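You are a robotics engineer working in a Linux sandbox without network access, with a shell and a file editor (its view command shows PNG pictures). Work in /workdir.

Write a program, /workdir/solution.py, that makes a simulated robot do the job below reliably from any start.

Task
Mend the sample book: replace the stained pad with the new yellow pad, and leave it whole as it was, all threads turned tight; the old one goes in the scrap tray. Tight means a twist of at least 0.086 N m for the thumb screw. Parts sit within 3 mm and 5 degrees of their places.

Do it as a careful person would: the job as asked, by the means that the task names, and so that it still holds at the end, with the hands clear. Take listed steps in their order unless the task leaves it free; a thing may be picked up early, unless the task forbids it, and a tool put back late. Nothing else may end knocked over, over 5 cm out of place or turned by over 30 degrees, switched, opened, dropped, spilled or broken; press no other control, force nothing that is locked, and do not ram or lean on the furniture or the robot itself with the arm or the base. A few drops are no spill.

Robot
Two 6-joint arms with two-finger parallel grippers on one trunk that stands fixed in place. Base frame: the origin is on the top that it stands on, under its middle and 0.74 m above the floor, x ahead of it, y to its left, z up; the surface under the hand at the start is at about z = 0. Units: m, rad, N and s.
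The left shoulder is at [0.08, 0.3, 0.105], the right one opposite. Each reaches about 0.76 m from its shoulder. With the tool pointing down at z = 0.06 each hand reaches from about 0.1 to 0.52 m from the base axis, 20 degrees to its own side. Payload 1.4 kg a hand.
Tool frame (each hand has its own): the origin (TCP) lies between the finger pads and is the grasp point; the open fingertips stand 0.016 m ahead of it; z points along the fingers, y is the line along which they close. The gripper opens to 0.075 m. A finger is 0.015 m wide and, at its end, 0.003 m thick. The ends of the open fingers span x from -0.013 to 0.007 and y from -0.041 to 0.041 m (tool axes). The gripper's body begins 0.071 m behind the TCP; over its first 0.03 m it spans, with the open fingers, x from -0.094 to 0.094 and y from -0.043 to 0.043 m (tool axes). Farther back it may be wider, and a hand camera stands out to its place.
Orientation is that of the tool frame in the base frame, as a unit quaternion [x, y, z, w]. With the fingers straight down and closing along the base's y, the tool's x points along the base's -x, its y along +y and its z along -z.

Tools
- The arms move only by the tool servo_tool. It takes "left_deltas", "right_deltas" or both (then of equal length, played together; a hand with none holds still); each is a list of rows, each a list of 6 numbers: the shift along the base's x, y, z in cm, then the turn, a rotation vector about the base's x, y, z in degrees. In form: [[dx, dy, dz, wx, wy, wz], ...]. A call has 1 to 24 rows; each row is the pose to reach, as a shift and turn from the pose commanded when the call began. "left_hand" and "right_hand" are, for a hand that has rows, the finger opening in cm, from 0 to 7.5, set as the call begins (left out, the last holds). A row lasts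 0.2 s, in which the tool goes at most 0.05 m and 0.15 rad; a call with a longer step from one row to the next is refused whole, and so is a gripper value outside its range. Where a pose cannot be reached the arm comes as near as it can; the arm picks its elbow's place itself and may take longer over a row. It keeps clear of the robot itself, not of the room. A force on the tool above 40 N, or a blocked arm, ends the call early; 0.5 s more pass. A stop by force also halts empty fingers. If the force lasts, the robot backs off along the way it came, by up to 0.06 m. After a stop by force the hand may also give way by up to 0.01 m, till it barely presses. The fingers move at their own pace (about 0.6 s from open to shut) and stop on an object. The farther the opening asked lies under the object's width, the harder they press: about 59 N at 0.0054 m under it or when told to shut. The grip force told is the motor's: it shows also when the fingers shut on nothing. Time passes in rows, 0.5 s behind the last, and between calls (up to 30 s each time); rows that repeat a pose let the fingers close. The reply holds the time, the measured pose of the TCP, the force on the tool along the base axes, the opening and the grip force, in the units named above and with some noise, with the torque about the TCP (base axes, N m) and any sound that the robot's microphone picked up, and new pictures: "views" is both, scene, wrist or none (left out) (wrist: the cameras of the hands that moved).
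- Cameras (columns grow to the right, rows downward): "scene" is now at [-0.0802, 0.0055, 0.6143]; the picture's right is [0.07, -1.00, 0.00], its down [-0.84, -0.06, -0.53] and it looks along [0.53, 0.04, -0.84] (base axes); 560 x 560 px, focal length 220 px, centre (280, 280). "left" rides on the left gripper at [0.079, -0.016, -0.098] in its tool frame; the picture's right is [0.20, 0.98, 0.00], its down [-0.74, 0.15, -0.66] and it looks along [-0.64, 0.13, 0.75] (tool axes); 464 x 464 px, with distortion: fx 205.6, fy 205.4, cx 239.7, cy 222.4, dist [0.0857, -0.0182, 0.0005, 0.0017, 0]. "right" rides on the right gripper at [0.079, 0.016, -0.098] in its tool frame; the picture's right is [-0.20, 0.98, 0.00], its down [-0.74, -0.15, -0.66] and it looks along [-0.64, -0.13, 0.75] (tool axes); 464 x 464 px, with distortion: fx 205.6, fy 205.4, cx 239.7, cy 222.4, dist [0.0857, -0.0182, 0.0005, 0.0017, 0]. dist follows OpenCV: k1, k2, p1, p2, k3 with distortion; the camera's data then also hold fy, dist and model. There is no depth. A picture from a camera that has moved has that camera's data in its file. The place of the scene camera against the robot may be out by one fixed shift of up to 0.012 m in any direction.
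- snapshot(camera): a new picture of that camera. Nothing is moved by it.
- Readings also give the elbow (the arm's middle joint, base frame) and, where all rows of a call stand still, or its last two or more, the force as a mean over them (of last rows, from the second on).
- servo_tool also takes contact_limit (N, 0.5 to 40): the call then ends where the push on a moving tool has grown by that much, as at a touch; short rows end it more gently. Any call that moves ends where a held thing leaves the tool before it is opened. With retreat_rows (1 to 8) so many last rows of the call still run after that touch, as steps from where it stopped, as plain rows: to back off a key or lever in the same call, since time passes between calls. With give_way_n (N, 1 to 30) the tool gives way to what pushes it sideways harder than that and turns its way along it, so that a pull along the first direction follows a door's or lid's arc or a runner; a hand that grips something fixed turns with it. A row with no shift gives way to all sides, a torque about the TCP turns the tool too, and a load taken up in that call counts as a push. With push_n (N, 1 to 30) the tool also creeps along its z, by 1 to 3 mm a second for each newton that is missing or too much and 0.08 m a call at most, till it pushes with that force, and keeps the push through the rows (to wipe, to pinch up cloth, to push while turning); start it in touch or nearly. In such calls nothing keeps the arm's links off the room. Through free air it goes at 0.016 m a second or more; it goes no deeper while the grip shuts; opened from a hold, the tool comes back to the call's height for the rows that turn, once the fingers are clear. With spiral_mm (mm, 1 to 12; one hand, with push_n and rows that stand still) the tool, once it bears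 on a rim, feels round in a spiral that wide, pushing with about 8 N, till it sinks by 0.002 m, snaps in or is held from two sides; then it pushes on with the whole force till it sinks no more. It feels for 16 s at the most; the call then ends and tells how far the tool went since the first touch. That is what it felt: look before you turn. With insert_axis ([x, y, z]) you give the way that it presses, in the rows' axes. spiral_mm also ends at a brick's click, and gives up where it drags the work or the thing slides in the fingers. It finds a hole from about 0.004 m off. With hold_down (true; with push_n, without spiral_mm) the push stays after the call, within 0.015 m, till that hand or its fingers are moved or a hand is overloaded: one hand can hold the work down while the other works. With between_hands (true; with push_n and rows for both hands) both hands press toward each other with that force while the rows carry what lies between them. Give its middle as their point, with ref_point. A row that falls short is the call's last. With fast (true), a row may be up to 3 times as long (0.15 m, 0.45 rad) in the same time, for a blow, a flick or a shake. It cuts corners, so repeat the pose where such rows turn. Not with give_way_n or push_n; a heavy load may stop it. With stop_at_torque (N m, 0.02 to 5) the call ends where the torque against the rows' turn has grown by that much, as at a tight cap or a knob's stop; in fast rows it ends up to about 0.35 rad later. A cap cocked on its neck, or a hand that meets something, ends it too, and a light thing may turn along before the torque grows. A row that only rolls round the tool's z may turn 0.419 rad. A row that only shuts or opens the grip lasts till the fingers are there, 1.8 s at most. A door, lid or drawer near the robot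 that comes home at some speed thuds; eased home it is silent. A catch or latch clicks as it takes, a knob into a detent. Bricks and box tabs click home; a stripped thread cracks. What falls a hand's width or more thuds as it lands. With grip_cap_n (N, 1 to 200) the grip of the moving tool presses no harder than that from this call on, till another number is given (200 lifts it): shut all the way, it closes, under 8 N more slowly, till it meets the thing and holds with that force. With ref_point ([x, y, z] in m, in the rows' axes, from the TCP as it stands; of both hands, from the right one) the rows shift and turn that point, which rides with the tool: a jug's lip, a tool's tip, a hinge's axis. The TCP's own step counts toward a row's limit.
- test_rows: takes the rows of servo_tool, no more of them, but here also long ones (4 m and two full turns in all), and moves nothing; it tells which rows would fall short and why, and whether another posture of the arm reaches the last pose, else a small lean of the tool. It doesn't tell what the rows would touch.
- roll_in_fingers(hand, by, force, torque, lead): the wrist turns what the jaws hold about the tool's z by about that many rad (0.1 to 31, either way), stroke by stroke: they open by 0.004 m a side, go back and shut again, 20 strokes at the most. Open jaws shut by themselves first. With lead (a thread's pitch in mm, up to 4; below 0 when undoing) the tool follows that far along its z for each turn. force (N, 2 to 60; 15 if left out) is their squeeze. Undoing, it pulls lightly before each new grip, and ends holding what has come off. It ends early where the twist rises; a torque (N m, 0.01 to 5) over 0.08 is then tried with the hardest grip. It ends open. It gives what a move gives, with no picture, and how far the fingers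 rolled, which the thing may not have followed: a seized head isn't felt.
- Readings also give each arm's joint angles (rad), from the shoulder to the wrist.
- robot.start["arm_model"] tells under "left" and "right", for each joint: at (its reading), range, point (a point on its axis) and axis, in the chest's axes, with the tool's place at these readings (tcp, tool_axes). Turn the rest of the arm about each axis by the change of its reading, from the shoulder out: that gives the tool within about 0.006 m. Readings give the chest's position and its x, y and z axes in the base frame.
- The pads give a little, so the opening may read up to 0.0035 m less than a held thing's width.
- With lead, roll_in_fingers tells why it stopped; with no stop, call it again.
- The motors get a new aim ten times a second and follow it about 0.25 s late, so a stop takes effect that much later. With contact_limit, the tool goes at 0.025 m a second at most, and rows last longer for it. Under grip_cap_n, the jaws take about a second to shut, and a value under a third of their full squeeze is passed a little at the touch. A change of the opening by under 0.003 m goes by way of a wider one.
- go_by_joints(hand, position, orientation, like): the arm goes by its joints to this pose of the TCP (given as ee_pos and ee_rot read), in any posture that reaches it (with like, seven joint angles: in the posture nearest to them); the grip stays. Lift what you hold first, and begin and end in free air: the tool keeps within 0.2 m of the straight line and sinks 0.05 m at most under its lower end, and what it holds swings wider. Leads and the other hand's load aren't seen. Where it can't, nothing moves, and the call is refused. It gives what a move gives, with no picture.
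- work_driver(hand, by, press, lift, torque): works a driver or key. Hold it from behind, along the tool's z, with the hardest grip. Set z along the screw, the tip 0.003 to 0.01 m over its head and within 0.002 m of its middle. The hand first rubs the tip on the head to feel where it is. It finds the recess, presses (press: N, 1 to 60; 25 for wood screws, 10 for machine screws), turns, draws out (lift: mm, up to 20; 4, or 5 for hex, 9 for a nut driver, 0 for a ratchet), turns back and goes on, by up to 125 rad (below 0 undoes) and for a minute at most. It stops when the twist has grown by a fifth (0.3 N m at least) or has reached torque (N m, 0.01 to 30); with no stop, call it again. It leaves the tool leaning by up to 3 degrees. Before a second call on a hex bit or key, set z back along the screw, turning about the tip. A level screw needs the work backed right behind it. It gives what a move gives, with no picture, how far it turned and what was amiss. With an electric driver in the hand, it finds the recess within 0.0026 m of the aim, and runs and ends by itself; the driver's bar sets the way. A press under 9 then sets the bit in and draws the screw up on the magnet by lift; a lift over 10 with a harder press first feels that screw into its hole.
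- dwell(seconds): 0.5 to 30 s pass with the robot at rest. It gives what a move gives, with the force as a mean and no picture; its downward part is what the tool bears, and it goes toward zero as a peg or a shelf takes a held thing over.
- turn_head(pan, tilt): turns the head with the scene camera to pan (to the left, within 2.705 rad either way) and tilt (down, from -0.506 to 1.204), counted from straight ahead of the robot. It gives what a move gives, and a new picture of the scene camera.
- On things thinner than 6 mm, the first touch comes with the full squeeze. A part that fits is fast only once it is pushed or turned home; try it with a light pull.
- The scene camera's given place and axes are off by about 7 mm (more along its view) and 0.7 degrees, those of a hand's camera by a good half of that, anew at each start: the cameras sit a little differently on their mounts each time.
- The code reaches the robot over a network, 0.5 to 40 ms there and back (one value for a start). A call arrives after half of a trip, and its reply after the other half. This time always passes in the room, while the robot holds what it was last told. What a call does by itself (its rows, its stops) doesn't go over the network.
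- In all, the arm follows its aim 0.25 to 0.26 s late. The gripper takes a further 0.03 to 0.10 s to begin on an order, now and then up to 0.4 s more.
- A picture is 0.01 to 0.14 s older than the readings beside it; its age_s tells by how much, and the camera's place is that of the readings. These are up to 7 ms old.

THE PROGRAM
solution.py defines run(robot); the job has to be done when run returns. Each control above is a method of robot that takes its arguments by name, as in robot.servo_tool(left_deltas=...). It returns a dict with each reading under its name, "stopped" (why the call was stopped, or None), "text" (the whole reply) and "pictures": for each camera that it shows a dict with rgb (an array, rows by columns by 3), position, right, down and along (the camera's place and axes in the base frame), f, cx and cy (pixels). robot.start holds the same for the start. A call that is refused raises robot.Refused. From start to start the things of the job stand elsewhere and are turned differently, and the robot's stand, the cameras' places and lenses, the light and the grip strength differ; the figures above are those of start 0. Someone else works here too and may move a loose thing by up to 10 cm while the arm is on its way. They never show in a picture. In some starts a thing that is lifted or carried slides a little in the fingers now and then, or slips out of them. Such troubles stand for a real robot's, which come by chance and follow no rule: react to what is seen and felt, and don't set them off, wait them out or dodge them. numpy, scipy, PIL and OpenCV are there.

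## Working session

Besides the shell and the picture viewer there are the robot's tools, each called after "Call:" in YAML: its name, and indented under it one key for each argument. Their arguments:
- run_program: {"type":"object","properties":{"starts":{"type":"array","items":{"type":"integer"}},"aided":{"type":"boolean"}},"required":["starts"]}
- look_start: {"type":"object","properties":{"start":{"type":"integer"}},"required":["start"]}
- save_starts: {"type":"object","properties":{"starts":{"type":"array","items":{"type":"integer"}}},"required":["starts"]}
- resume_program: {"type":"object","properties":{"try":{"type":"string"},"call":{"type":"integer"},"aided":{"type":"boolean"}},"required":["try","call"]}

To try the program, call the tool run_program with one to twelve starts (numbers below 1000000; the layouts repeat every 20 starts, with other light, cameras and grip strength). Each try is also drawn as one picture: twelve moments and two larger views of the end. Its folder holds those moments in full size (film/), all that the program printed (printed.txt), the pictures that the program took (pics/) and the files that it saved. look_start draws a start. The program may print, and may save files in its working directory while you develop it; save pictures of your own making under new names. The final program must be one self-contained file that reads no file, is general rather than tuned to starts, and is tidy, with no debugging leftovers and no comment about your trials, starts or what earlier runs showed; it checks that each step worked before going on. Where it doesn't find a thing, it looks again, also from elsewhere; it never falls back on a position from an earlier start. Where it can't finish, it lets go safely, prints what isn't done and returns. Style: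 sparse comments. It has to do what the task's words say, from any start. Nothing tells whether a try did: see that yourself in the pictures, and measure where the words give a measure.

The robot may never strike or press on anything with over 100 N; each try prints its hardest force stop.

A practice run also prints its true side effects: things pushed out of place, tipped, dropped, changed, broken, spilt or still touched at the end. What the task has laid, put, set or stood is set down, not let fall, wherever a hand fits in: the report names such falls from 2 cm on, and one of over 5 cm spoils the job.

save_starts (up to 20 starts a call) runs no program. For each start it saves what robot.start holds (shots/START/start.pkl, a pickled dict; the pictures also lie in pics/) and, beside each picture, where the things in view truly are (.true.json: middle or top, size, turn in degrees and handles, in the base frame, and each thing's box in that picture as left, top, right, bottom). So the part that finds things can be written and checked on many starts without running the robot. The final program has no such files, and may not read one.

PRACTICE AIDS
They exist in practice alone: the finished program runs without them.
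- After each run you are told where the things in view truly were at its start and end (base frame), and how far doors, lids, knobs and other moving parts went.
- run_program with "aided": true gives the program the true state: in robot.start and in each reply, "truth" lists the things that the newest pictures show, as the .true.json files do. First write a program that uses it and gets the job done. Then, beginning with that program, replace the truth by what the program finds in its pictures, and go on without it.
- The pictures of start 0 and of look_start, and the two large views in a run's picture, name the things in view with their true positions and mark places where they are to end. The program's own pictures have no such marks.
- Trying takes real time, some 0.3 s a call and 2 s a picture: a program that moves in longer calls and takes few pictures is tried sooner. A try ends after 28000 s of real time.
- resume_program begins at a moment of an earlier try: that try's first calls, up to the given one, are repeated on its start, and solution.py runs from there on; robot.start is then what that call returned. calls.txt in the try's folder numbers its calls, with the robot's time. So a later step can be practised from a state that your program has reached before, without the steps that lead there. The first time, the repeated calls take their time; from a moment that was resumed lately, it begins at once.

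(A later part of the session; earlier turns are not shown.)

```bash
cd /workdir; ls; wc -l src/*; cat src/f_job.py
```

```text
__pycache__
build.py
dev.py
flow.py
off.py
old
pics
replay.py
runs
shots
solution.py
src
start0
stub.py
tmp
util.py
      0 src/__pycache__
     97 src/a_geometry.py
    174 src/b_model.py
    418 src/c_vision.py
    277 src/d_arm.py
    127 src/e_world.py
    724 src/f_job.py
   1817 total
from e_world import *
# ---------------------------------------------------------------- the job

CLEAR = 92 * MM             # height of the TCP at which the empty fingers pass over everything
CARRY = 54 * MM             # height of the underside of a carried thing
HOLD = 21.5 * MM            # of the TCP over the collar of a gripped screw
SQUEEZE = 26                # N; the fingers slip on a screw's head at about 0.011 N m for each newton
TIGHT = 0.12                # N m over the wrist's own friction
FIRST_TURN, LAST_TURNS = 100 * DEG, 25 * DEG
ROUGH, FINE = (1.2, 1.2, 2, 2, 2, 4), (0.3, 0.3, 1.5, 1.5, 1.5, 0.2)
LOOKOUTS = list(product((-60, 70), (-230, -80, 80, 230)))
# where a hole is sought in turn (mm along and across the camera's view, which judges distance worst)
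AIMS = np.array([(0, 0), (8, 0), (-8, 0), (0, 7), (0, -7), (15, 0), (-15, 0), (8, 8), (-8, -8), (8, -8), (-8, 8),
                 (22, 0), (-22, 0)]) / 10
CLEARINGS = [(-80, 50), (-80, -50), (70, 135), (70, -135)]


def screw_grip(screw, yaw):
    return frame(pointing(yaw), screw.pose[:3, 3] + UP * HOLD)


def flat_grip(side, lean, low, along=0.):
    """The tool in the frame of a pad or cover, gripping across it with the fingertips low over its underside."""
    R = pointing(side * np.pi / 2, lean)
    tips = np.array([[5 * MM, 0, TIP], [-8 * MM, 0, TIP]]) @ R.T
    return frame(R, [0, along - (R @ [-3 * MM, 0, 12 * MM])[1], low - tips[:, 2].min()])


def cheapest(options, works):
    """Of (cost, *option) tuples, the cheapest option that works, or None."""
    return next((option for _, *option in sorted(options, key=lambda o: o[0]) if works(*option)), None)


class Hands(World):
    """Moving, gripping and searching, whatever the thing."""

    def travel(self, arm, T, height=CLEAR, **options):
        """Goes up to this height, across, and down to T."""
        arm.rise(height - 3 * MM - arm.tool[2, 3], 0.01)
        arm.glide(raised(T, max(height - T[2, 3], 0)), 0.025, **options)
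        if T[2, 3] < height:
            arm.glide(T, 0.01)

    def withdraw(self, arm):
        if not arm.away:
            home = carry(self.base, np.array([0.27, arm.side * 0.35, 0.13]))
            self.travel(arm, frame(pointing(heading(self.base)), home), 0.105)
            arm.away = True

    def use(self, arm):
        """Clears the way for this arm."""
        self.withdraw(self.right if arm is self.left else self.left)
        arm.away = False
        return arm

    def begin(self, arm):
        """Finds the mount of the hand's camera and the arm's errors, on the way to the book."""
        self.use(arm).anchor()
        self.look(arm)
        for x, y, z, yaw in ((0, 190, 120, 20), (-20, 130, 110, 70), (0, 90, 110, 30)):
            arm.glide(frame(pointing(-arm.side * yaw * DEG), np.array([x, arm.side * y, z]) * MM))
            self.look(arm, empty=True)
        return self.board.seen > 0.5

    def survey(self, thing, spot):
        """Clues to a thing in pictures of a spot from three sides."""
        spot = np.r_[np.clip(spot, [-0.13, -0.33], [0.09, 0.33]), CLEAR]
        arm, clues = self.use(self.left if spot[1] > -0.02 else self.right), []
        for yaw in arm.bearing(spot) + arm.side * np.array([-60, 0, 60]) * DEG:
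            self.travel(arm, frame(pointing(yaw), spot), opening=0.075)
            view = self.look(arm)
            clues.append(Clue(view, self.known() + view.hands, thing))
        return clues

    def locate(self, thing):
        """Finds a thing that is lost, first where it was last, then all over the board."""
        if not thing.lost:
            return
        is_screw, last = thing in self.screws, thing.pose[:2, 3]
        seat = thing.on_post(THREAD) if is_screw else thing.seat
        seats = [raised(self.book.pose @ seat, dz * MM) for dz in ((0, 4, -3) if is_screw else (0,))]
        places, room = seats + ([thing.hole] if is_screw else []), relief(self.known())
        for spot in [last, *sorted(np.array(LOOKOUTS) * MM, key=lambda spot: np.linalg.norm(spot - last))]:
            for _ in range(2):
                clues = self.survey(thing, spot)
                pose = hunt(clues, thing, room, places, self.luck)
                evidence = [] if pose is None else np.concatenate([clue.evidence(pose) for clue in clues])
                found = np.sum(evidence) > max(0.3 * np.count_nonzero(evidence), 200 if is_screw else 4000)
                self.hunted(clues, thing, pose, evidence)
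                if not found or np.linalg.norm(pose[:2, 3] - spot) < 0.06:
                    break
                spot = pose[:2, 3]
            if found:
                thing.pose, thing.lost, thing.sought, thing.holder = pose, False, True, None
                if any(pose is place for place in seats):
                    self.seat(thing, seat)
                return
        raise Trouble(f'the {thing.name} was not found')

    def lose(self, thing, why):
        thing.lost, thing.holder = True, None
        raise Trouble(f'the {thing.name} {why}')

    def shows(self, view, thing):
        """Whether the look has found the thing, by its edges or, since a screw's are faint, by its colour."""
        if thing not in self.screws:
            return thing.seen > (0.08 if thing is self.tray else 0.3)
        evidence = Clue(view, self.known(thing) + view.hands, thing).evidence(thing.pose)
        self.debug(f'shows {thing.seen:.2f} {evidence.sum():.0f}/{np.count_nonzero(evidence)}', thing, thing.pose)
        return thing.seen > 0.3 or evidence.sum() > max(0.5 * np.count_nonzero(evidence), 60)

    def confirm(self, view, thing):
        """Gives up a thing that the look did not show, unless a search has only just found it there."""
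        sought, thing.sought = thing.sought, False
        if not sought and not self.shows(view, thing):
            self.lose(thing, 'is not in its place')

    def look_at_book(self, loose=None, y=0., height=CLEAR):
        self.travel(self.use(self.left), frame(pointing(-90 * DEG), [0, y, height]), height, opening=0.075)
        return self.look(self.left, loose)

    def sight_posts(self, posts):
        """Corrects the book's pose by the bores of these posts, which have play in what lies on them."""
        info, pull = np.linalg.inv(spread([1, 1, 0], [0, 0, 0.7])), np.zeros(6)
        for x, y in sorted(posts):
            mouth = at(x, y, POST_TOP)
            view = self.look_at_book(y=min(y, 0) * MM)
            shift = find_bore(view, self.book.pose @ mouth)
            self.debug(f'bore {y} {shift if shift is None else shift * 1000}', self.book, np.eye(4))
            if shift is not None:
                J = lever(mouth[:3, 3])[:2] / (0.2 * MM)
                info, pull = info + J.T @ J, pull + J.T @ shift[:2] / (0.2 * MM)
        correction = moved(np.eye(4), np.linalg.solve(info, pull))
        self.book.pose = self.book.pose @ correction
        for thing in self.things:
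            if thing.holder:
                self.seat(thing, inv(correction) @ thing.seat)

    def mind_book(self):
        """Looks at the book from above and, if it has ridden up on its brackets, slides it back between them."""
        arm, book, grip = self.left, self.book, flat_grip(-1, 0, 27 * MM)
        for _ in range(6):
            self.look_at_book({book: ASKEW})
            self.debug('book', book, np.eye(4))
            if within(book.pose, np.eye(4), (3, 3, 1.9, 9, 9, 1.3)):
                break
            self.look(arm, {book: ASKEW})
            if relief(self.known())(book.pose @ grip, hand_points(68 * MM, 0.075)).min() < 0:
                break
            arm.glide(book.pose @ grip, 0.006)
            self.look(arm, {book: ASKEW})
            arm.trim(book.pose @ grip, ROUGH)
            arm.fingers(0, grip_cap_n=self.squeeze)
            self.look(arm, {book: ASKEW})
            self.debug('book gripped', book, np.eye(4))
            # a little past its place, for the posts have play in the pads
            past = moved(np.eye(4), gap(book.pose, np.eye(4)) * [-0.4, -0.4, 0, 0, 0, -0.4]) @ inv(book.pose) @ arm.tool
            arm.glide(past, 0.001)
            arm.trim(past, (0.8, 0.8, 5, 3, 3, 0.5), tries=6)
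            arm.press(2 * MM)
            self.let_go(arm)
            book.pose = np.eye(4)
        book.pose, self.jostled = at(*book.pose[:2, 3] / MM, 0, heading(book.pose)), True
        self.look(arm)

    def close_on(self, arm, thing, pose, tolerance, loose=None):
        """Brings the open fingers to pose(), which may change with each look, and shuts them."""
        for _ in range(4):
            self.look(arm, loose)
            if within(pose(), arm.tool, 1.5 * np.array(tolerance)):
                break
            if arm.trim(pose(), tolerance) and tolerance is ROUGH:
                break
        arm.fingers(0, grip_cap_n=self.squeeze)
        self.jostled = thing.holder is self.book
        if not -4 * MM < arm.opening - thing.width < 2 * MM:
            self.lose(thing, 'is not between the fingers as it should be')

    def hold(self, arm, thing):
        """Notes that the thing now rides in the fingers, which have centred and squared it."""
        grip = inv(arm.tool) @ thing.pose
        if thing not in self.screws:
            R = align(grip[:3, 0], grip[:3, 0] * [0, 1, 0]) @ grip[:3, :3]
        elif abs(grip[1, 2]) < 0.35:
            R = align(grip[:3, 2], grip[:3, 2] * [1, 0, 1]) @ grip[:3, :3]
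        else:
            R = grip[:3, :3]
        arm.held, arm.span, thing.holder = thing, arm.opening, None
        arm.grip = frame(R, carry(grip, thing.middle) * [1, 0, 1] - R @ thing.middle)

    def let_go(self, arm, spare=16 * MM):
        if arm.held:
            arm.play([arm.q])
        arm.held = None
        arm.fingers(arm.opening + spare)

    def offer(self, arm, goal, depth, tolerance, aim):
        """Brings the held thing over goal(), off by aim, and lowers it till it bears on a rim or has run the last
        depth of its way in a hole or on the posts. Returns the height that is left."""
        thing = arm.held
        ends = np.array([(0, 0, -SHANK)] if thing in self.screws else [(x, y, 0) for x, y in POSTS]) * MM
        key, hover = frame(p=ends.mean(0)), (5 if thing in self.screws else 3) * MM
        ahead = (goal() @ inv(arm.grip))[:3, 0] * [1, 1, 0]
        shift = (aim + [-0.15 if thing in self.screws else 0.35, 0]) @ [ahead, np.cross(UP, ahead)] * MM

        def height():
            return (carry(thing.pose, ends) - carry(goal(), ends))[:, 2].max()

        arm.rise(depth + hover - height(), 0.003)
        for _ in range(5):
            self.look(arm)
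            tool, J, _ = arm.model(arm.q)
            way = (lever((thing.pose @ key)[:3, 3] - tool[:3, 3]) @ J)[:3, 1]
            above = frame(p=shift + UP * depth + way / way[2] * hover) @ goal() @ key
            if within(above, thing.pose @ key, 1.3 * np.array(tolerance)):
                break
            if not within(above, thing.pose @ key, (4, 4, 4, 4, 4, 8)):
                arm.glide(raised(above, MM) @ inv(arm.grip @ key), 0.004)
            arm.trim(above, tolerance, arm.grip @ key)
        self.debug('above', thing, goal())
        if not within(above, thing.pose @ key, (4, 4, 4, 5, 5, 20)):
            raise Trouble(f'the {thing.name} could not be brought over its place')
        arm.press(height() - depth + min(depth, 4 * MM) + 3 * MM)
        self.jostled = True
        self.debug('pressed', thing, goal())
        if 2 * MM < height() < depth - MM:
            arm.glide(raised(goal(), -2 * MM) @ inv(arm.grip), 0.002)
        self.look(arm)
        self.debug('down', thing, goal())
        return height()


class Screwing(Hands):
    """The thumb screws: out of the posts, into the block, and back."""

    def swing_room(self, arm, screw):
        """The yaws between which the hand can turn about the screw's post."""
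        top = screw.on_post(THREAD)[:3, 3] + UP * HOLD
        yaws = arm.bearing(top) + np.arange(-100, 101, 10) * DEG
        good = np.r_[0, [arm.margin(frame(pointing(yaw), top)) > 0.04 for yaw in yaws], 0]
        runs = np.flatnonzero(np.diff(good)).reshape(-1, 2)
        if not len(runs):
            return 0., 0.
        first, last = runs[np.diff(runs).argmax()]
        return yaws[first], yaws[last - 1]

    def arm_for(self, screw):
        """The arm that turns this screw best, and the yaws between which it does."""
        arm, low, high = max(((arm, *self.swing_room(arm, screw)) for arm in self.arms),
                             key=lambda option: option[2] - option[1] + 0.15 * option[0].side)
        if high - low < 30 * DEG:
            raise Trouble(f'the {screw.name} is out of reach')
        return self.use(arm), low, high

    def swing(self, arm, tool, centre, angle, rise, step):
        """Turns the hand from the pose tool about the upright through centre."""
        path = [arm.q]
        for t in np.linspace(0, 1, int(abs(angle) / step) + 3)[1:]:
            T = frame(rot(UP * angle * t), centre + UP * rise * t) @ frame(p=-centre) @ tool
            path.append(arm.eased(T, path[-1], 0.02))
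        arm.follow(path[1:], fast=True)

    def regrip(self, arm, screw, yaw, tolerance=ROUGH):
        """Brings the open hand round a screw in its post to this yaw, and grips it."""
        centre = screw.pose[:3, 3]
        if arm.opening < 0.03:
            self.let_go(arm)
        if np.linalg.norm(arm.tool[:3, 3] - centre - UP * HOLD) < 8 * MM:
            now = arm.bearing(centre)
            now += (heading(arm.tool) - now) % (2 * np.pi) - np.pi
            self.swing(arm, raised(screw_grip(screw, now), 2 * MM), centre, yaw - now, -2 * MM, 0.3)
        else:
            self.travel(arm, raised(screw_grip(screw, yaw), 22 * MM), opening=0.04)
            self.look(arm)
            arm.glide(screw_grip(screw, yaw), 0.008)
        self.close_on(arm, screw, lambda: screw_grip(screw, yaw), tolerance)

    def turn(self, arm, screw, yaw, angle):
        """Turns the gripped screw from this yaw of the hand, pressing on it lightly."""
        turns, (aside, _, ahead) = angle / (2 * np.pi), (inv(arm.tool) @ screw.pose)[:3, 3]
        tool = frame(pointing(yaw), screw.pose[:3, 3]) @ frame(p=[-aside, 0, 2 * MM - ahead])
        self.swing(arm, tool, screw.pose[:3, 3], angle, PITCH * turns, 0.22)
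        self.seat(screw, screw.on_post(screw.turns + turns))

    def is_fast(self, arm, screw, seat):
        """Pulls lightly at the held screw. If the book follows, sets it back and lets go of the screw."""
        book, start, pulled = self.book.pose, arm.tool[2, 3], 0
        for pull in (3.6 * MM, 1.5 * MM, 1.5 * MM):
            before = arm.tool[2, 3]
< truncated lines 315-432 >
...    cost += 200 * (skew > 0.3) + 3 * (arm is not (self.left if middle[1] > 0 else self.right))
                if skew < 0.3 or (lean == 0 and opening > 0.03):
                    options.append((cost, arm, frame(R, middle + UP * up * MM - R @ [-1.5 * MM, 0, 11 * MM]), opening))
        best = cheapest(options, lambda arm, tool, opening: room(tool, hands[opening]).min() > 0.5 * MM
                        and arm.reaches(tool, raised(tool, 25 * MM)))
        if not best:
            self.lose(screw, 'lies where the fingers cannot get at it')
        arm, tool, opening = best
        offset = tool[:3, 3] - middle

        def grip():
            return frame(tool[:3, :3], carry(screw.pose, screw.middle) + offset)

        self.travel(self.use(arm), raised(tool, 25 * MM), opening=opening)
        self.look(arm, {screw: SHIFTED})
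        arm.glide(raised(grip(), 2 * MM), 0.005)
        self.close_on(arm, screw, grip, (0.7, 0.7, 0.8, 2, 2, 3))
        self.look(arm)
        self.hold(arm, screw)
        self.debug(f'picked up, slant {np.arctan2(-arm.grip[0, 2], -arm.grip[2, 2]) / DEG:.0f} skew {arm.grip[1, 2]:.2f}', screw, np.eye(4))
        arm.rise(20 * MM)
        return arm

    def take_out(self, screw):
        """Brings the screw a step nearer to standing in the block, and tells whether it stands there."""
        def parked():
            return not screw.lost and not screw.holder and within(screw.pose, screw.hole, (4, 4, 1, 1, 1, 180))

        self.locate(screw)
        self.mind_book()
        if screw.holder:
            self.park(self.unscrew(screw), True)
        elif not parked():
            self.park(self.pick_up(screw), False)
        return parked()

    def start(self, screw):
        """Takes the screw from the block to its post, and tells whether its thread has taken."""
        if not self.take_out(screw):
            return False
        self.sight_posts([screw.post])
        arm, _, high = self.arm_for(screw)
        first = self.parking_grip(arm, screw, inv(frame(pointing(0.), UP * HOLD)))
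        if first is None:
            raise Trouble(f'the {screw.name} is out of reach')

        def grip():
            return frame(first[:3, :3], screw.pose[:3, 3] - first[:3, 2] * HOLD)

        self.travel(arm, raised(grip(), 12 * MM), opening=0.04)
        self.confirm(self.look(arm, {screw: SHIFTED}), screw)
        arm.glide(grip(), 0.005)
        self.close_on(arm, screw, grip, (0.6, 0.6, 1, 1.5, 1.5, 4))
        self.look(arm)
        self.debug('gripped', screw, np.eye(4))
        self.hold(arm, screw)
        seat = screw.on_post(THREAD, high + heading(frame(pointing(0.)) @ arm.grip))
        depth = (POST_TOP + SHANK) * MM - seat[2, 3]
        self.convey(arm, raised(self.book.pose @ seat, 10 * MM))
        self.save('over' + screw.name[0])
        for _ in range(4):
            aim = AIMS[screw.offers % len(AIMS)]
            left = self.offer(arm, lambda: self.book.pose @ seat, depth, (0.3, 0.3, 1.5, 1.5, 1.5, 5), aim)
            screw.offers += 1
            self.swing(arm, raised(arm.tool, -6 * MM), carry(screw.pose, -UP * SHANK * MM), -FIRST_TURN, 0, 0.22)
            self.look(arm)
            self.debug('turned', screw, self.book.pose @ seat)
            if self.is_fast(arm, screw, screw.on_post(THREAD - FIRST_TURN / (2 * np.pi))):
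                return True
            if left > depth + 2 * MM:       # a touch this high shows that the screw has slid down in the fingers
                arm.grip = inv(arm.tool) @ raised(screw.pose, depth - left)
        self.park(arm, True)
        return False

    def screw_in(self, screw):
        """Runs the screw down in long strokes, then in short ones until the wrist feels it tight."""
        screw.started = screw.started and screw.holder or self.start(screw)
        if not screw.started:
            return False
        self.save('in' + screw.name[0])
        arm, low, high = self.arm_for(screw)
        free, twists = 2 * np.pi * screw.turns - 40 * DEG, [0.08]
        count = int(np.ceil(free / (high - low)))
        for _ in range(count):
            self.regrip(arm, screw, high)
            self.turn(arm, screw, high, -free / count)
            twists.append(arm.twist)
            self.debug(f'twist {arm.twist}', screw, self.book.pose)
        yaw, felt = low, 0
        for stroke in range(60):
            if yaw - LAST_TURNS < low:
                yaw, self.squeeze = high, SQUEEZE * (1 if stroke < 30 else 1.5)
                self.regrip(arm, screw, yaw)
            self.turn(arm, screw, yaw, -LAST_TURNS)
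            yaw -= LAST_TURNS
            felt = felt + 1 if arm.twist > np.median(twists) + TIGHT else 0
            self.debug(f'short twist {arm.twist}', screw, self.book.pose)
            if felt == 2:
                break
        self.let_go(arm)
        self.squeeze = SQUEEZE
        arm.rise(15 * MM)
        self.seat(screw, screw.on_post(0))
        self.look(arm, {screw: SUNK})
        self.debug('tight', screw, self.book.pose)
        proud = screw.pose[2, 3] - COVER_TOP * MM
        if felt < 2 or proud > 2.8 * MM:
            screw.started = False
            self.seat(screw, screw.on_post(proud / PITCH))
            raise Trouble(f'the {screw.name} did not turn down tight')
        return True


class Job(Screwing):
    """The pads and the cover, and the job as a whole."""

    def __init__(self, robot):
        super().__init__(robot)
        self.squeeze = SQUEEZE

    def free_rests(self, thing):
        """The rests on which nothing else lies, the new pad's own last."""
        room = relief(self.known(thing))
        rests = [at(x, y, REST_TOP) for x, y in RESTS[1:] + RESTS[:1]]
        return [rest for rest in rests if room(rest, grid(40, 92, 3)).min() > -MM]

    def plan_grip(self, thing, goals):
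        """An arm, one of the goals, a grip and an opening with which the thing can be taken there."""
        room, options = relief(self.known(thing)), []
        hands = {opening: hand_points(thing.width, opening)
                 for opening in (0.075, thing.width + 10 * MM, thing.width + 6 * MM)}
        parting = hand_points(thing.width, thing.width + 8 * MM)
        lows = np.array((-3, -1, 0.7) if thing is self.cover else (3, 4.5)) * MM

        def strain(arm, pose, grip):
            """A nearly straight arm is unsteady, which matters most at the posts."""
            q = arm.joints_for(pose @ grip)
            return 200 if q is None else (80 if np.linalg.norm(pose[:2, 3]) < 0.02 else 25) * max(1.15 - q[2], 0)

        for arm, side, lean, along in product(self.arms, (-1, 1), range(0, 28, 3), (0, -12, 12, -24, 24, -40, 40)):
            grips = [flat_grip(side, lean * DEG, low, along * MM) for low in lows]
            base = lean + abs(along) + (side == arm.side) + 8 * (arm is self.right) + strain(arm, thing.pose, grips[0])
            for k, goal in enumerate(goals if base < 200 else []):
                cost = base + 60 * k + strain(arm, goal, grips[0])
                options += [(cost + 8 * i + 6 * j, arm, goal, grip, opening)
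                            for (i, grip), (j, opening) in product(enumerate(grips), enumerate(hands))]

        def works(arm, goal, grip, opening):
            return (room(thing.pose @ grip, hands[opening]).min() > 0.5 * MM and room(goal @ grip, parting).min() > 0
                    and arm.reaches(*(raised(pose, height) @ grip for pose in (thing.pose, goal)
                                      for height in (0, CARRY + 3 * MM - pose[2, 3]))))

        return cheapest(options, works) or self.lose(thing, 'lies where the fingers cannot get at it')

    def pick(self, thing, goals):
        """Grips a pad or the cover and carries it over one of the goals; returns the arm and that goal."""
        arm, goal, grip, opening = self.plan_grip(thing, goals)
        loose = None if thing.holder else {thing: SHIFTED}
        self.travel(self.use(arm), thing.pose @ raised(grip, 22 * MM), opening=opening)
        self.confirm(self.look(arm, loose), thing)
        self.debug(f'found {thing.seen:.2f}', thing, np.eye(4))
        arm.glide(thing.pose @ grip, 0.006)
        self.close_on(arm, thing, lambda: thing.pose @ grip, (0.7, 1.5, 0.9, 1.5, 1, 0.7), loose)
        self.look(arm, loose)
        self.hold(arm, thing)
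        self.bring(arm, goal)
        return arm, goal

    def bring(self, arm, goal):
        """Lifts the held pad or cover and carries it, level, over goal."""
        thing = arm.held
        arm.rise(CARRY - carry(thing.pose, thing.skin)[:, 2].min(), 0.003)
        self.jostled = True
        self.look(arm)
        self.debug('lifted', thing, np.eye(4))
        arm.glide(raised(goal, CARRY - goal[2, 3]) @ inv(arm.grip), 0.02)

    def put_down(self, arm, goal):
        thing = arm.held
        self.look(arm)
        arm.glide(raised(goal, 8 * MM) @ inv(arm.grip), 0.006)
        self.look(arm)
        arm.trim(raised(goal, 6 * MM), (1.5, 1.5, 3, 1, 1, 1), arm.grip)
        arm.glide(raised(goal, -2.5 * MM) @ inv(arm.grip), 0.002)
        self.look(arm)
        self.debug('down', thing, goal)
        self.let_go(arm, 10 * MM)
        arm.rise(25 * MM)
        self.look(arm, {thing: ASKEW})
        self.debug(f'set {thing.seen:.2f}', thing, goal)
        if thing.seen < 0.3 or not within(thing.pose, goal, (10, 10, 3.5, 3, 6, 8)):
            self.lose(thing, 'does not lie where it was put')
        thing.pose = at(*thing.pose[:2, 3] / MM, goal[2, 3] / MM, heading(thing.pose))

    def take_off_cover(self):
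        self.locate(self.cover)
        self.mind_book()
        self.put_down(*self.pick(self.cover, self.free_rests(self.cover)))
        return True

    def locate_tray(self):
        """Checks the tray's place with the head's camera and, if it has changed, finds it closely with a hand's."""
        for arm in self.arms:
            self.withdraw(arm)
        view, tray = View(self.call('snapshot', camera='scene')['pictures']['scene']), self.tray
        view.pose = self.overview
        pose = self.find_tray(view, grid(126, 126, 3), range(-45, 46, 5))
        self.debug('scene tray', tray, pose)
        if tray.lost or not within(pose, tray.pose, (12, 12, 1, 1, 1, 8)):
            tray.pose, tray.lost = pose, True
            self.travel(self.use(self.right), frame(pointing(90 * DEG), pose[:3, 3] + [0, 0.02, 0.11]), opening=0.075)
            tray.pose = self.find_tray(self.look(self.right), grid(16, 16, 1), range(-8, 9))
            tray.lost, tray.sought = False, True

    def scrap(self):
        """Lays the stained pad in the tray."""
        def floor():
            return raised(self.tray.pose, (TRAY_FLOOR - BOARD_TOP) * MM)

        self.locate_tray()
        self.locate(self.old)
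        if within(inv(floor()) @ self.old.pose, np.eye(4), (18, 16, 3, 3, 6, 15)):
            return True
        self.mind_book()
        arm, _ = self.pick(self.old, [floor()])
        self.confirm(self.look(arm, {self.tray: SHIFTED}), self.tray)
        self.debug(f'tray {self.tray.seen:.2f}', self.tray, np.eye(4))
        self.put_down(arm, floor())
        return False

    def stack(self, thing):
        """Threads the new pad or the cover on the posts."""
        def goal():
            return raised(self.book.pose, level)

        level = thing.seat[2, 3]
        self.locate(thing)
        if not thing.holder:
            self.mind_book()
            self.sight_posts(POSTS)
            arm, _ = self.pick(thing, [goal()])
            self.save('over' + thing.name[0])
            if all(self.offer(arm, goal, POST_TOP * MM - level, FINE, aim) > 2 * MM for aim in AIMS[:5]):
                raise Trouble(f'the {thing.name} would not go on the posts')
            self.let_go(arm, 12 * MM)
            self.seat(thing, inv(self.book.pose) @ goal())
            arm.rise(20 * MM)
        self.look_at_book({thing: ASKEW}, height=80 * MM)
        self.debug(f'stacked {thing.seen:.2f}', thing, goal())
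        if thing.seen < 0.3 or not within(thing.pose, goal(), (3, 3, 2.8, 2.6, 3.2, 2.5)):
            self.lose(thing, 'does not sit on the posts')
        if thing is self.cover and thing.pose[2, 3] > level + 1.3 * MM:
            thing.holder = None
            raise Trouble('the cover lies on top of a post')
        return True

    def free_hand(self, arm):
        """Puts away what a hand still holds after a trouble."""
        thing = arm.held
        if thing in self.screws:
            if within(thing.pose, self.book.pose @ thing.on_post(THREAD), (3, 3, 5, 15, 15, 180)):
                arm.press(thing.pose[2, 3] - thing.on_post(THREAD)[2, 3] + 2 * MM)
                self.let_go(arm)
                thing.lost = True
            else:
                self.lay_down(arm)
        elif thing:
            rests = [rest for rest in self.free_rests(thing) if arm.reaches(rest @ inv(arm.grip))]
            if not rests:
                raise Trouble(f'there is no free rest for the {thing.name}')
            rest = min(rests, key=lambda rest: np.linalg.norm(rest[:3, 3] - thing.pose[:3, 3]))
            self.bring(arm, rest)
            self.put_down(arm, rest)
        elif arm.squeeze > 8 and arm.opening > 3 * MM:
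            self.let_go(arm, 10 * MM)

    def achieve(self, step, *arguments):
        """Repeats a step until it tells that it is done."""
        for _ in range(25):
            try:
                for arm in self.arms:
                    self.free_hand(arm)
                if step(*arguments):
                    return True
            except Trouble as trouble:
                print(f'Trouble: {trouble}.')
        return False

    def lower_and_open(self, arm):
        if arm.held:
            arm.press(relief(self.known(arm.held))(arm.held.pose, arm.held.skin).min())
            self.let_go(arm, 10 * MM)

    def finish(self):
        for arm, action in product(self.arms, (self.free_hand, self.lower_and_open, self.withdraw)):
            try:
                action(arm)
            except Trouble as trouble:
                print(f'Trouble: {trouble}.')

    def steps(self):
        return [('find the work board', self.find_board),
                *((f'calibrate the {arm.name} arm', self.begin, arm) for arm in (self.right, self.left)),
                *((f'take out the {screw.name}', self.take_out, screw) for screw in self.screws),
                ('take off the cover', self.take_off_cover),
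                ('put the stained pad in the scrap tray', self.scrap),
                ('put on the new pad', self.stack, self.new),
                ('put on the cover', self.stack, self.cover),
                *((f'turn the {screw.name} tight', self.screw_in, screw) for screw in self.screws)]


def run(robot):
    job = Job(robot)
    steps = job.steps()
    while steps and job.achieve(*steps[0][1:]):
        steps.pop(0)
    job.finish()
    print('Not done: ' + '; '.join(step[0] for step in steps) + '.' if steps else 'The sample book is mended.')wc: src/__pycache__: Is a directory
```

```bash
cd /workdir; sed -n 262,395p src/f_job.py
```

```text
    def regrip(self, arm, screw, yaw, tolerance=ROUGH):
        """Brings the open hand round a screw in its post to this yaw, and grips it."""
        centre = screw.pose[:3, 3]
        if arm.opening < 0.03:
            self.let_go(arm)
        if np.linalg.norm(arm.tool[:3, 3] - centre - UP * HOLD) < 8 * MM:
            now = arm.bearing(centre)
            now += (heading(arm.tool) - now) % (2 * np.pi) - np.pi
            self.swing(arm, raised(screw_grip(screw, now), 2 * MM), centre, yaw - now, -2 * MM, 0.3)
        else:
            self.travel(arm, raised(screw_grip(screw, yaw), 22 * MM), opening=0.04)
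            self.look(arm)
            arm.glide(screw_grip(screw, yaw), 0.008)
        self.close_on(arm, screw, lambda: screw_grip(screw, yaw), tolerance)

    def turn(self, arm, screw, yaw, angle):
        """Turns the gripped screw from this yaw of the hand, pressing on it lightly."""
        turns, (aside, _, ahead) = angle / (2 * np.pi), (inv(arm.tool) @ screw.pose)[:3, 3]
        tool = frame(pointing(yaw), screw.pose[:3, 3]) @ frame(p=[-aside, 0, 2 * MM - ahead])
        self.swing(arm, tool, screw.pose[:3, 3], angle, PITCH * turns, 0.22)
        self.seat(screw, screw.on_post(screw.turns + turns))

    def is_fast(self, arm, screw, seat):
        """Pulls lightly at the held screw. If the book follows, sets it back and lets go of the screw."""
        book, start, pulled = self.book.pose, arm.tool[2, 3], 0
        for pull in (3.6 * MM, 1.5 * MM, 1.5 * MM):
            before = arm.tool[2, 3]
            arm.rise(pull, slack=0.4 * MM)
            pulled += arm.tool[2, 3] - before
            view = self.look(arm, {self.book: ASKEW})
            follows, self.book.pose = carry(self.book.pose, seat[:3, 3])[2] - seat[2, 3], book
            self.debug(f'lifted {pulled * 1000:.1f} {(arm.tool[2, 3] - start) * 1000:.1f} follows {follows * 1000:.1f}', screw, book)
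            if view.seen > TRUSTED and pulled > 3.1 * MM and follows < 0.6 * MM:
                return False
            if follows > 1.4 * MM:
                break
        arm.press(arm.tool[2, 3] - start + MM)
        self.let_go(arm)
        self.seat(screw, seat)
        return True

    def unscrew(self, screw):
        """Turns the screw out, and returns the arm that holds it."""
        arm, low, high = self.arm_for(screw)
        # the strokes without a test end short of the thread's end, so the screw is never left loose in the post
        safe = 2 * np.pi * (THREAD - screw.turns) - 30 * DEG
        count = int(np.ceil(safe / (high - low)))
        for _ in range(count):
            self.regrip(arm, screw, low)
            self.turn(arm, screw, low, safe / count)
        for _ in range(int(2 * np.pi * (THREAD + 1) / (high - low))):
            self.regrip(arm, screw, low, (0.6, 0.6, 1.5, 1.5, 1.5, 4))
            self.turn(arm, screw, low, high - low)
            self.look(arm)
            self.hold(arm, screw)
            if not self.is_fast(arm, screw, screw.seat):
                return arm
        raise Trouble(f'the {screw.name} would not come out')

    def parking_grip(self, arm, screw, grip):
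        """The tool that holds a screw, gripped so, as upright in its hole as the reach allows; None if it cannot."""
        room, hand, mouth = relief(self.known(screw)), hand_points(screw.width, 0.04), screw.hole[:3, 3]
        bearing, slant, options = arm.bearing(mouth), np.arctan2(-grip[0, 2], -grip[2, 2]), []
        leans = {np.clip(slant, -limit, limit) for limit in np.array([36, 28, 20]) * DEG}
        for outward, lean, yaw in product(range(0, 13, 2), leans, [*range(60, 111, 10), *range(-110, -59, 10)]):
            R = rot(rot(UP * bearing) @ [0, -outward * DEG, 0]) @ pointing(bearing + yaw * DEG, lean)
            tool = frame(R, mouth - R @ grip[:3, 3])
            if tilt(tool @ grip) < 15 * DEG and room(tool, hand).min() > 0:
                margin = arm.margin(raised(tool, (SHANK + 5) * MM))
                options.append((tilt(tool @ grip) / DEG - 10 * min(margin, 0.3) + 3 * (yaw < 0), tool, margin))
        return (cheapest(options, lambda tool, margin: margin > 0.08) or [None])[0]

    def convey(self, arm, above):
        """Carries the held screw between its post and the block, to the pose above."""
        screw, height = arm.held, CARRY + SHANK * MM
        arm.rise(min(height - screw.pose[2, 3], 12 * MM))
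        R = max(screw.pose, above, key=lambda pose: pose[0, 3])[:3, :3]
        way = frame(R, (screw.pose[:3, 3] + above[:3, 3]) / 2 * [1, 1, 0] + UP * height)
        arm.glide(way @ inv(arm.grip), 0.015)
        arm.glide(above @ inv(arm.grip), 0.01)

    def park(self, arm, from_post):
        """Stands the held screw in its hole of the block, or else lays it down for a better grip."""
        screw = arm.held
        tool = self.parking_grip(arm, screw, arm.grip)
        if tool is None:
            return self.lay_down(arm)
        R = (tool @ arm.grip)[:3, :3]
        goal = frame(R, screw.hole[:3, 3] + R @ UP * SHANK * MM * 0.7 * [1, 1, 0])
        if from_post:
            self.convey(arm, raised(goal, (SHANK + 6) * MM))
        else:
            self.travel(arm, raised(goal, (SHANK + 7) * MM) @ inv(arm.grip))
        for aim in 1.5 * AIMS[:9]:
            left = self.offer(arm, lambda: goal, SHANK * MM, (0.5, 0.5, 1.5, 3, 3, 10), aim)
            if left < 4 * MM:
                break
            # the touch on the block tells how low the screw hangs in the fingers
            arm.grip = inv(arm.tool) @ raised(screw.pose, 0.7 * (SHANK * MM - left))
        else:
            return self.lay_down(arm)
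        self.let_go(arm)
        screw.pose = screw.hole
        arm.rise(15 * MM)
        shown = self.shows(self.look(arm, {screw: ASKEW}), screw)
        self.debug('parked', screw, screw.hole)
        if not shown or not within(screw.pose, screw.hole, (4, 4, 3.5, 12, 12, 180)):
            self.lose(screw, 'does not stand in the block')
        screw.pose = at(*screw.pose[:2, 3] / MM, BLOCK_TOP)

    def lay_down(self, arm):
        """Lays the held screw on its side in a free place, where it can be gripped well."""
        screw, options = arm.held, []
        room, hand = relief(self.known(screw)), hand_points(arm.opening, arm.opening + 12 * MM)
        for spot in (at(x, y, BOARD_TOP) for x, y in CLEARINGS):
            if room(spot, grid(28, 28, 2)).min() < -MM:
                continue
            bearing = arm.bearing(spot[:3, 3])
            for yaw, lean in product(range(-100, 101, 20), range(-30, 37, 6)):
                tool = frame(pointing(bearing + yaw * DEG, lean * DEG), spot[:3, 3])
                tool = raised(tool, -room(tool @ arm.grip, screw.skin).min())
                pose, drop = tool @ arm.grip, max(MM - room(tool, hand).min(), 0)
                cost = (abs(tilt(pose) / DEG - 51) + 30 * abs(pose[:2, 2] @ [np.cos(bearing), np.sin(bearing)])
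                        + 4 * drop / MM + 50 * np.linalg.norm(pose[:3, 3] - screw.pose[:3, 3]))
                options.append((cost, raised(tool, drop)))
        best = cheapest(options, lambda tool: arm.reaches(tool, raised(tool, 30 * MM)))
        if not best:
            raise Trouble(f'there is no place to lay the {screw.name} down')
        self.travel(arm, raised(best[0], 12 * MM))
        self.look(arm)
        arm.glide(raised(best[0], -MM), 0.003)
        self.let_go(arm, 12 * MM)
        screw.lost = True
```

```bash
cd /workdir; cat src/a_geometry.py src/b_model.py
```

```text
"""Mends the sample book: screws out, cover off, stained pad to scrap, new pad on, cover on, screws tight.

All poses are 4x4 matrices in the frame of the work board: origin under the middle of the book, x toward the screws'
side, z up from the table. The hand cameras are fitted to a model of the board, which corrects the arms' readings.
"""
from itertools import product

import cv2
import numpy as np
from scipy.linalg import block_diag
from scipy.optimize import linprog
from scipy.spatial import ConvexHull
from scipy.spatial.transform import Rotation

MM = 1e-3
DEG = np.pi / 180
UP = np.array([0., 0., 1.])


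# ---------------------------------------------------------------- geometry

def rot(v):
    return cv2.Rodrigues(np.asarray(v, float))[0]


def frame(R=np.eye(3), p=(0, 0, 0)):
    T = np.eye(4)
    T[:3, :3], T[:3, 3] = R, p
    return T


def at(x, y, z, yaw=0.):
    """An upright pose, from millimetres and radians."""
    return frame(rot(UP * yaw), np.array([x, y, z]) * MM)


def inv(T):
    return frame(T[:3, :3].T, -T[:3, :3].T @ T[:3, 3])


def carry(T, X):
    return X @ T[:3, :3].T + T[:3, 3]


def gap(A, B):
    """The shift and turn that take B to A."""
    return np.r_[A[:3, 3] - B[:3, 3], Rotation.from_matrix(A[:3, :3] @ B[:3, :3].T).as_rotvec()]


def moved(T, d):
    return frame(rot(d[3:]) @ T[:3, :3], T[:3, 3] + d[:3])


def raised(T, dz):
    return frame(T[:3, :3], T[:3, 3] + UP * dz)


def heading(T):
    return np.arctan2(T[1, 0], T[0, 0])


def tilt(T):
    return np.arccos(np.clip(T[2, 2], -1, 1))


def pointing(yaw, lean=0.):
    """Fingers down, the camera looking toward yaw, the fingers leaning that way by lean."""
    return rot(UP * yaw) @ np.diag([-1., 1., -1.]) @ rot([0, -lean, 0])


def within(A, B, tolerance):
    """Whether two poses agree within six tolerances in mm and degrees."""
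    return (np.abs(gap(A, B)) < np.array(tolerance) * np.repeat([MM, DEG], 3)).all()


def align(a, b):
    """The smallest rotation that takes the direction a to b."""
    axis = np.cross(a, b)
    return rot(axis / (np.linalg.norm(axis) + 1e-12) * np.arctan2(np.linalg.norm(axis), np.dot(a, b)))


def lever(arm):
    """Carries a shift and turn about one point over to a point that lies arm from it."""
    A = np.eye(6)
    A[:3, 3:] = np.cross(np.eye(3), arm).T
    return A


def spread(shift, turn, axes=np.eye(3)):
    """Covariance of a pose from its deviations (mm, degrees) along the given axes."""
    R = np.kron(np.eye(2), axes)
    return R @ np.diag(np.r_[np.ones(3) * shift * MM, np.ones(3) * turn * DEG] ** 2 + 1e-11) @ R.T


def grid(dx, dy, step):
    x, y = np.meshgrid(np.arange(-dx, dx + 1e-6, step), np.arange(-dy, dy + 1e-6, step))
    return np.c_[x.ravel(), y.ravel(), np.zeros(x.size)] * MM
from a_geometry import *
# ---------------------------------------------------------------- models of the things

COLOURS = dict(board=(170, 170, 168), table=(200, 155, 105), wood=(130, 88, 62), brass=(190, 150, 50),
               red=(150, 55, 50), label=(235, 230, 210), yellow=(225, 185, 85), green=(55, 110, 50),
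               blue=(45, 80, 125), tray=(50, 50, 52), bore=(45, 28, 18), punch=(105, 82, 30),
               hand=(45, 45, 45), air=(110, 110, 110))
STUFF = {name: i for i, name in enumerate(COLOURS)}


def shade(rgb):
    """Two colour ratios and a little brightness, so that shadows count for little."""
    g = np.log(np.asarray(rgb, np.float32) + 6)
    return np.stack([g[..., 0] - g[..., 1], g[..., 1] - g[..., 2], 0.25 * g.mean(-1)], -1)


SHADES = shade(list(COLOURS.values()))


class Solid:
    """A convex piece, from its corners in mm; trust weighs its edges in a fit."""

    def __init__(self, corners, stuff, trust=1.):
        v = np.array(corners, float) * MM
        hull = ConvexHull(v)
        self.planes, face = np.unique(hull.equations.round(7), axis=0, return_inverse=True)
        self.stuff, self.trust, self.corners = STUFF[stuff], trust, v
        edges = [(v[np.delete(tri, k)], (face[i], face[j]))
                 for i, (tri, near) in enumerate(zip(hull.simplices, hull.neighbors))
                 for k, j in enumerate(near) if i < j and face[i] != face[j]]
        self.ends, self.sides = map(np.array, zip(*edges))
        run = self.ends[:, 1] - self.ends[:, 0]
        count = np.ceil(np.linalg.norm(run, axis=1) / MM).clip(1, 400 if trust else 1).astype(int)
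        self.edge = np.repeat(np.arange(len(count)), count)
        self.runs = (run / count[:, None])[self.edge]
        self.points = self.ends[self.edge, 0] + self.runs * (np.concatenate([*map(np.arange, count)])[:, None] + 0.5)
        self.mid = (v.min(0) + v.max(0)) / 2
        self.radius = np.linalg.norm(v - self.mid, axis=1).max()
        self.group = self.edge if len(self.planes) < 10 else (self.points - self.mid > 0) @ [1, 2, 0]

    def hit(self, eye, rays):
        depth, face = np.full(len(rays), np.inf), np.zeros(len(rays), int)
        c = self.mid - eye
        near = np.flatnonzero(c @ c - (rays @ c) ** 2 < self.radius ** 2)
        rate = rays[near] @ self.planes[:, :3].T
        rate[np.abs(rate) < 1e-12] = 1e-12
        t = -(self.planes[:, :3] @ eye + self.planes[:, 3]) / rate
        enter = np.where(rate < 0, t, -np.inf)
        first = enter.max(1)
        ok = (first > 0) & (first <= np.where(rate > 0, t, np.inf).min(1))
        depth[near[ok]], face[near] = first[ok], enter.argmax(1)
        return depth, face


def box(x, y, dx, dy, z0, z1, stuff, trust=1.):
    return Solid([(x + a * dx / 2, y + b * dy / 2, z) for a in (-1, 1) for b in (-1, 1) for z in (z0, z1)],
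                 stuff, trust)


def disc(x, y, width, z0, z1, stuff, trust=1., sides=16):
    turns = np.arange(sides) * 2 * np.pi / sides
    return Solid([(x + width / 2 * np.cos(a), y + width / 2 * np.sin(a), z) for a in turns for z in (z0, z1)],
                 stuff, trust)


class Body:
    """Solids that move together. skin holds the points on which it may rest, cov is how far its pose may be off,
    and seen is the share of its edges that was last found."""

    def __init__(self, name, solids, pose=np.eye(4), width=0., skin=None):
        self.name, self.solids, self.pose, self.cov = name, solids, pose, None
        self.width, self.middle, self.skin = width * MM, solids[0].mid, skin
        self.holder, self.seat, self.seen, self.lost, self.sought = None, None, 0., False, False


POSTS = [(15, 55), (15, -55)]
PARKING = [(110, 24), (110, -24)]
RESTS = [(-60, 225), (30, 225), (120, 225), (40, -225), (130, -225)]
BOARD_TOP, REST_TOP, BLOCK_TOP, GREEN_TOP, PAD_TOP, POST_TOP, COVER_TOP, TRAY_FLOOR = 12, 20, 24, 34, 43, 46, 47, 16
SHANK, HEAD_TOP = 8, 13
PITCH, THREAD = 0.7 * MM, 6


def make_board():
    solids = [box(0, 0, 1600, 2000, -20, 0, 'table', 0), box(25, 0, 300, 680, 0, BOARD_TOP, 'board'),
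              box(110, 0, 32, 90, BOARD_TOP, BLOCK_TOP, 'wood')]
    solids += [box(x, y + side, 68, 10, BOARD_TOP, 19.8, 'wood') for x, y in RESTS for side in (-35, 35)]
    solids += [disc(x, y, 6.2, 23, 24.02, 'bore') for x, y in PARKING]
    leaflet = [(x, y, z) for x, z in ((198, 0), (265, 270), (400, 270), (400, 0)) for y in (-330, 330)]
    solids += [Solid(leaflet, 'hand', 0)]
    for a in (-1, 1):
        for b in (-1, 1):
            solids += [box(a * 33.9, b * 75.3, 7.4, 32.6, BOARD_TOP, 16.7, 'brass', 0.25),
                       box(a * 25.8, b * 87.9, 23.6, 7.4, BOARD_TOP, 16.7, 'brass', 0.25)]
    return Body('work board', solids)


def make_book():
    posts = [disc(x, y, 6, GREEN_TOP, POST_TOP, 'brass', 0.5) for x, y in POSTS]
    return Body('book', [box(0, 0, 58, 166, BOARD_TOP, 16, 'red', 0.1), *posts])


def make_sound_pads():
    return Body('sound pads', [box(0, 0, 52, 160, 16, 25, 'blue', 0.1), box(0, 0, 52, 160, 25, GREEN_TOP, 'green')])


def underside(dx, dy):
    points = grid(dx, dy, 3)
    return points[np.hypot(points[:, 0] / MM - POSTS[0][0], np.abs(points[:, 1]) / MM - POSTS[0][1]) > 6]


def make_pad(name, pose):
    solids = [box(0, 0, 52, 160, 0, 9, 'yellow')] + [disc(x, y, 8.2, 8.9, 9.02, 'punch') for x, y in POSTS]
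    return Body(name, solids, pose, 52, underside(24, 78))


def make_cover(pose):
    solids = [box(0, 0, 58, 166, 0, 4, 'red'), box(-10, 0, 22.4, 100.6, 3.97, 4.03, 'label', 1.5)]
    return Body('cover', solids, pose, 58, underside(27, 81))


class Screw(Body):
    """A thumb screw with its post and its hole in the block; its origin is under its collar."""

    def __init__(self, name, post, hole):
        solids = [disc(0, 0, 21.7, 3.3, HEAD_TOP, 'brass', sides=36), disc(0, 0, 10, 0, 3.3, 'brass', 0),
                  disc(0, 0, 4, -SHANK, 0, 'brass', 0)]
        super().__init__(name, solids, at(*post, COVER_TOP), 22, np.vstack([solid.corners for solid in solids]))
        self.post, self.hole, self.started, self.offers = post, at(*hole, BLOCK_TOP), False, 0

    def on_post(self, turns, yaw=0.):
        """Its pose in the book when it is this many turns from tight."""
        return raised(at(*self.post, COVER_TOP, yaw), PITCH * np.clip(turns, 0, THREAD))

    @property
    def turns(self):
        return (self.seat[2, 3] - COVER_TOP * MM) / PITCH


def make_tray(pose):
    rim = [(41, 100), (47.5, 93.5), (47.5, -93.5), (41, -100), (-41, -100), (-47.5, -93.5), (-47.5, 93.5), (-41, 100)]
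    walls = [Solid([(x - np.sign(x) * inset, y - np.sign(y) * inset, z) for x, y in ends
                    for inset, z in ((0, 22), (3, 22), (5.5, 0), (8.5, 0))], 'tray', 0.2)
             for ends in zip(rim, rim[1:] + rim[:1])]
    return Body('scrap tray', walls + [box(0, 0, 80, 185, 0, TRAY_FLOOR - BOARD_TOP, 'tray', 0)], pose)


# Sections through a finger (tool axes, mm): z, front x, back x, thickness.
FINGER = np.array([(-72, 9, -75, 31), (-42, 8, -50, 17.2), (-13, 6.6, -31, 6.5), (17, 5, -8, 2.6)])


def make_hand(tool, opening, slack):
    """What the gripper hides from view, grown by slack (mm)."""
    solids = [Solid([(x + np.sign(x) * slack, side * (opening / MM / 2 + y), z + slack)
                     for z, *xs, thick in part for x in xs for y in (-slack, thick + slack)], 'hand', 0)
              for part in (FINGER[2:], FINGER[:3]) for side in (-1, 1)]
    solids += [box(-38, 0, 104, 96, -260, -58, 'hand', 0)]
    return Body('hand', solids, tool)


def hand_points(width, opening):
    """Points that fill the room which the gripper needs to close from this opening on this width."""
    z = np.arange(17., -72, -3)
    front, back, thick = (np.interp(z, FINGER[:, 0], column) for column in FINGER.T[1:])
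    way = (opening - width) / MM / 2 + thick + 2
    fingers = [np.c_[back + a * (front - back), side * (width / MM / 2 + b * way), z] * MM
               for a in np.linspace(0, 1, 7) for b in np.linspace(0, 1, 5) for side in (-1, 1)]
    return np.vstack([*fingers, grid(94, 43, 8) - UP * 71 * MM])


# Edges of a finger as its camera sees them (tool axes, mm, y from the gripping face) and the points taken on each.
FINGER_EDGES = [((7.86, 17.09, -42), (6.52, 6.41, -12.91), 12), ((6.52, 6.41, -12.91), (4.8, 2.49, 16.86), 12),
                ((4.8, 0, 16.86), (-7.92, 0, 16.86), 4), ((-7.92, 0, 16.86), (-26.56, 0, -8), 8),
                ((-26.56, 0, -8), (-46.74, 0, -38), 8)]
```

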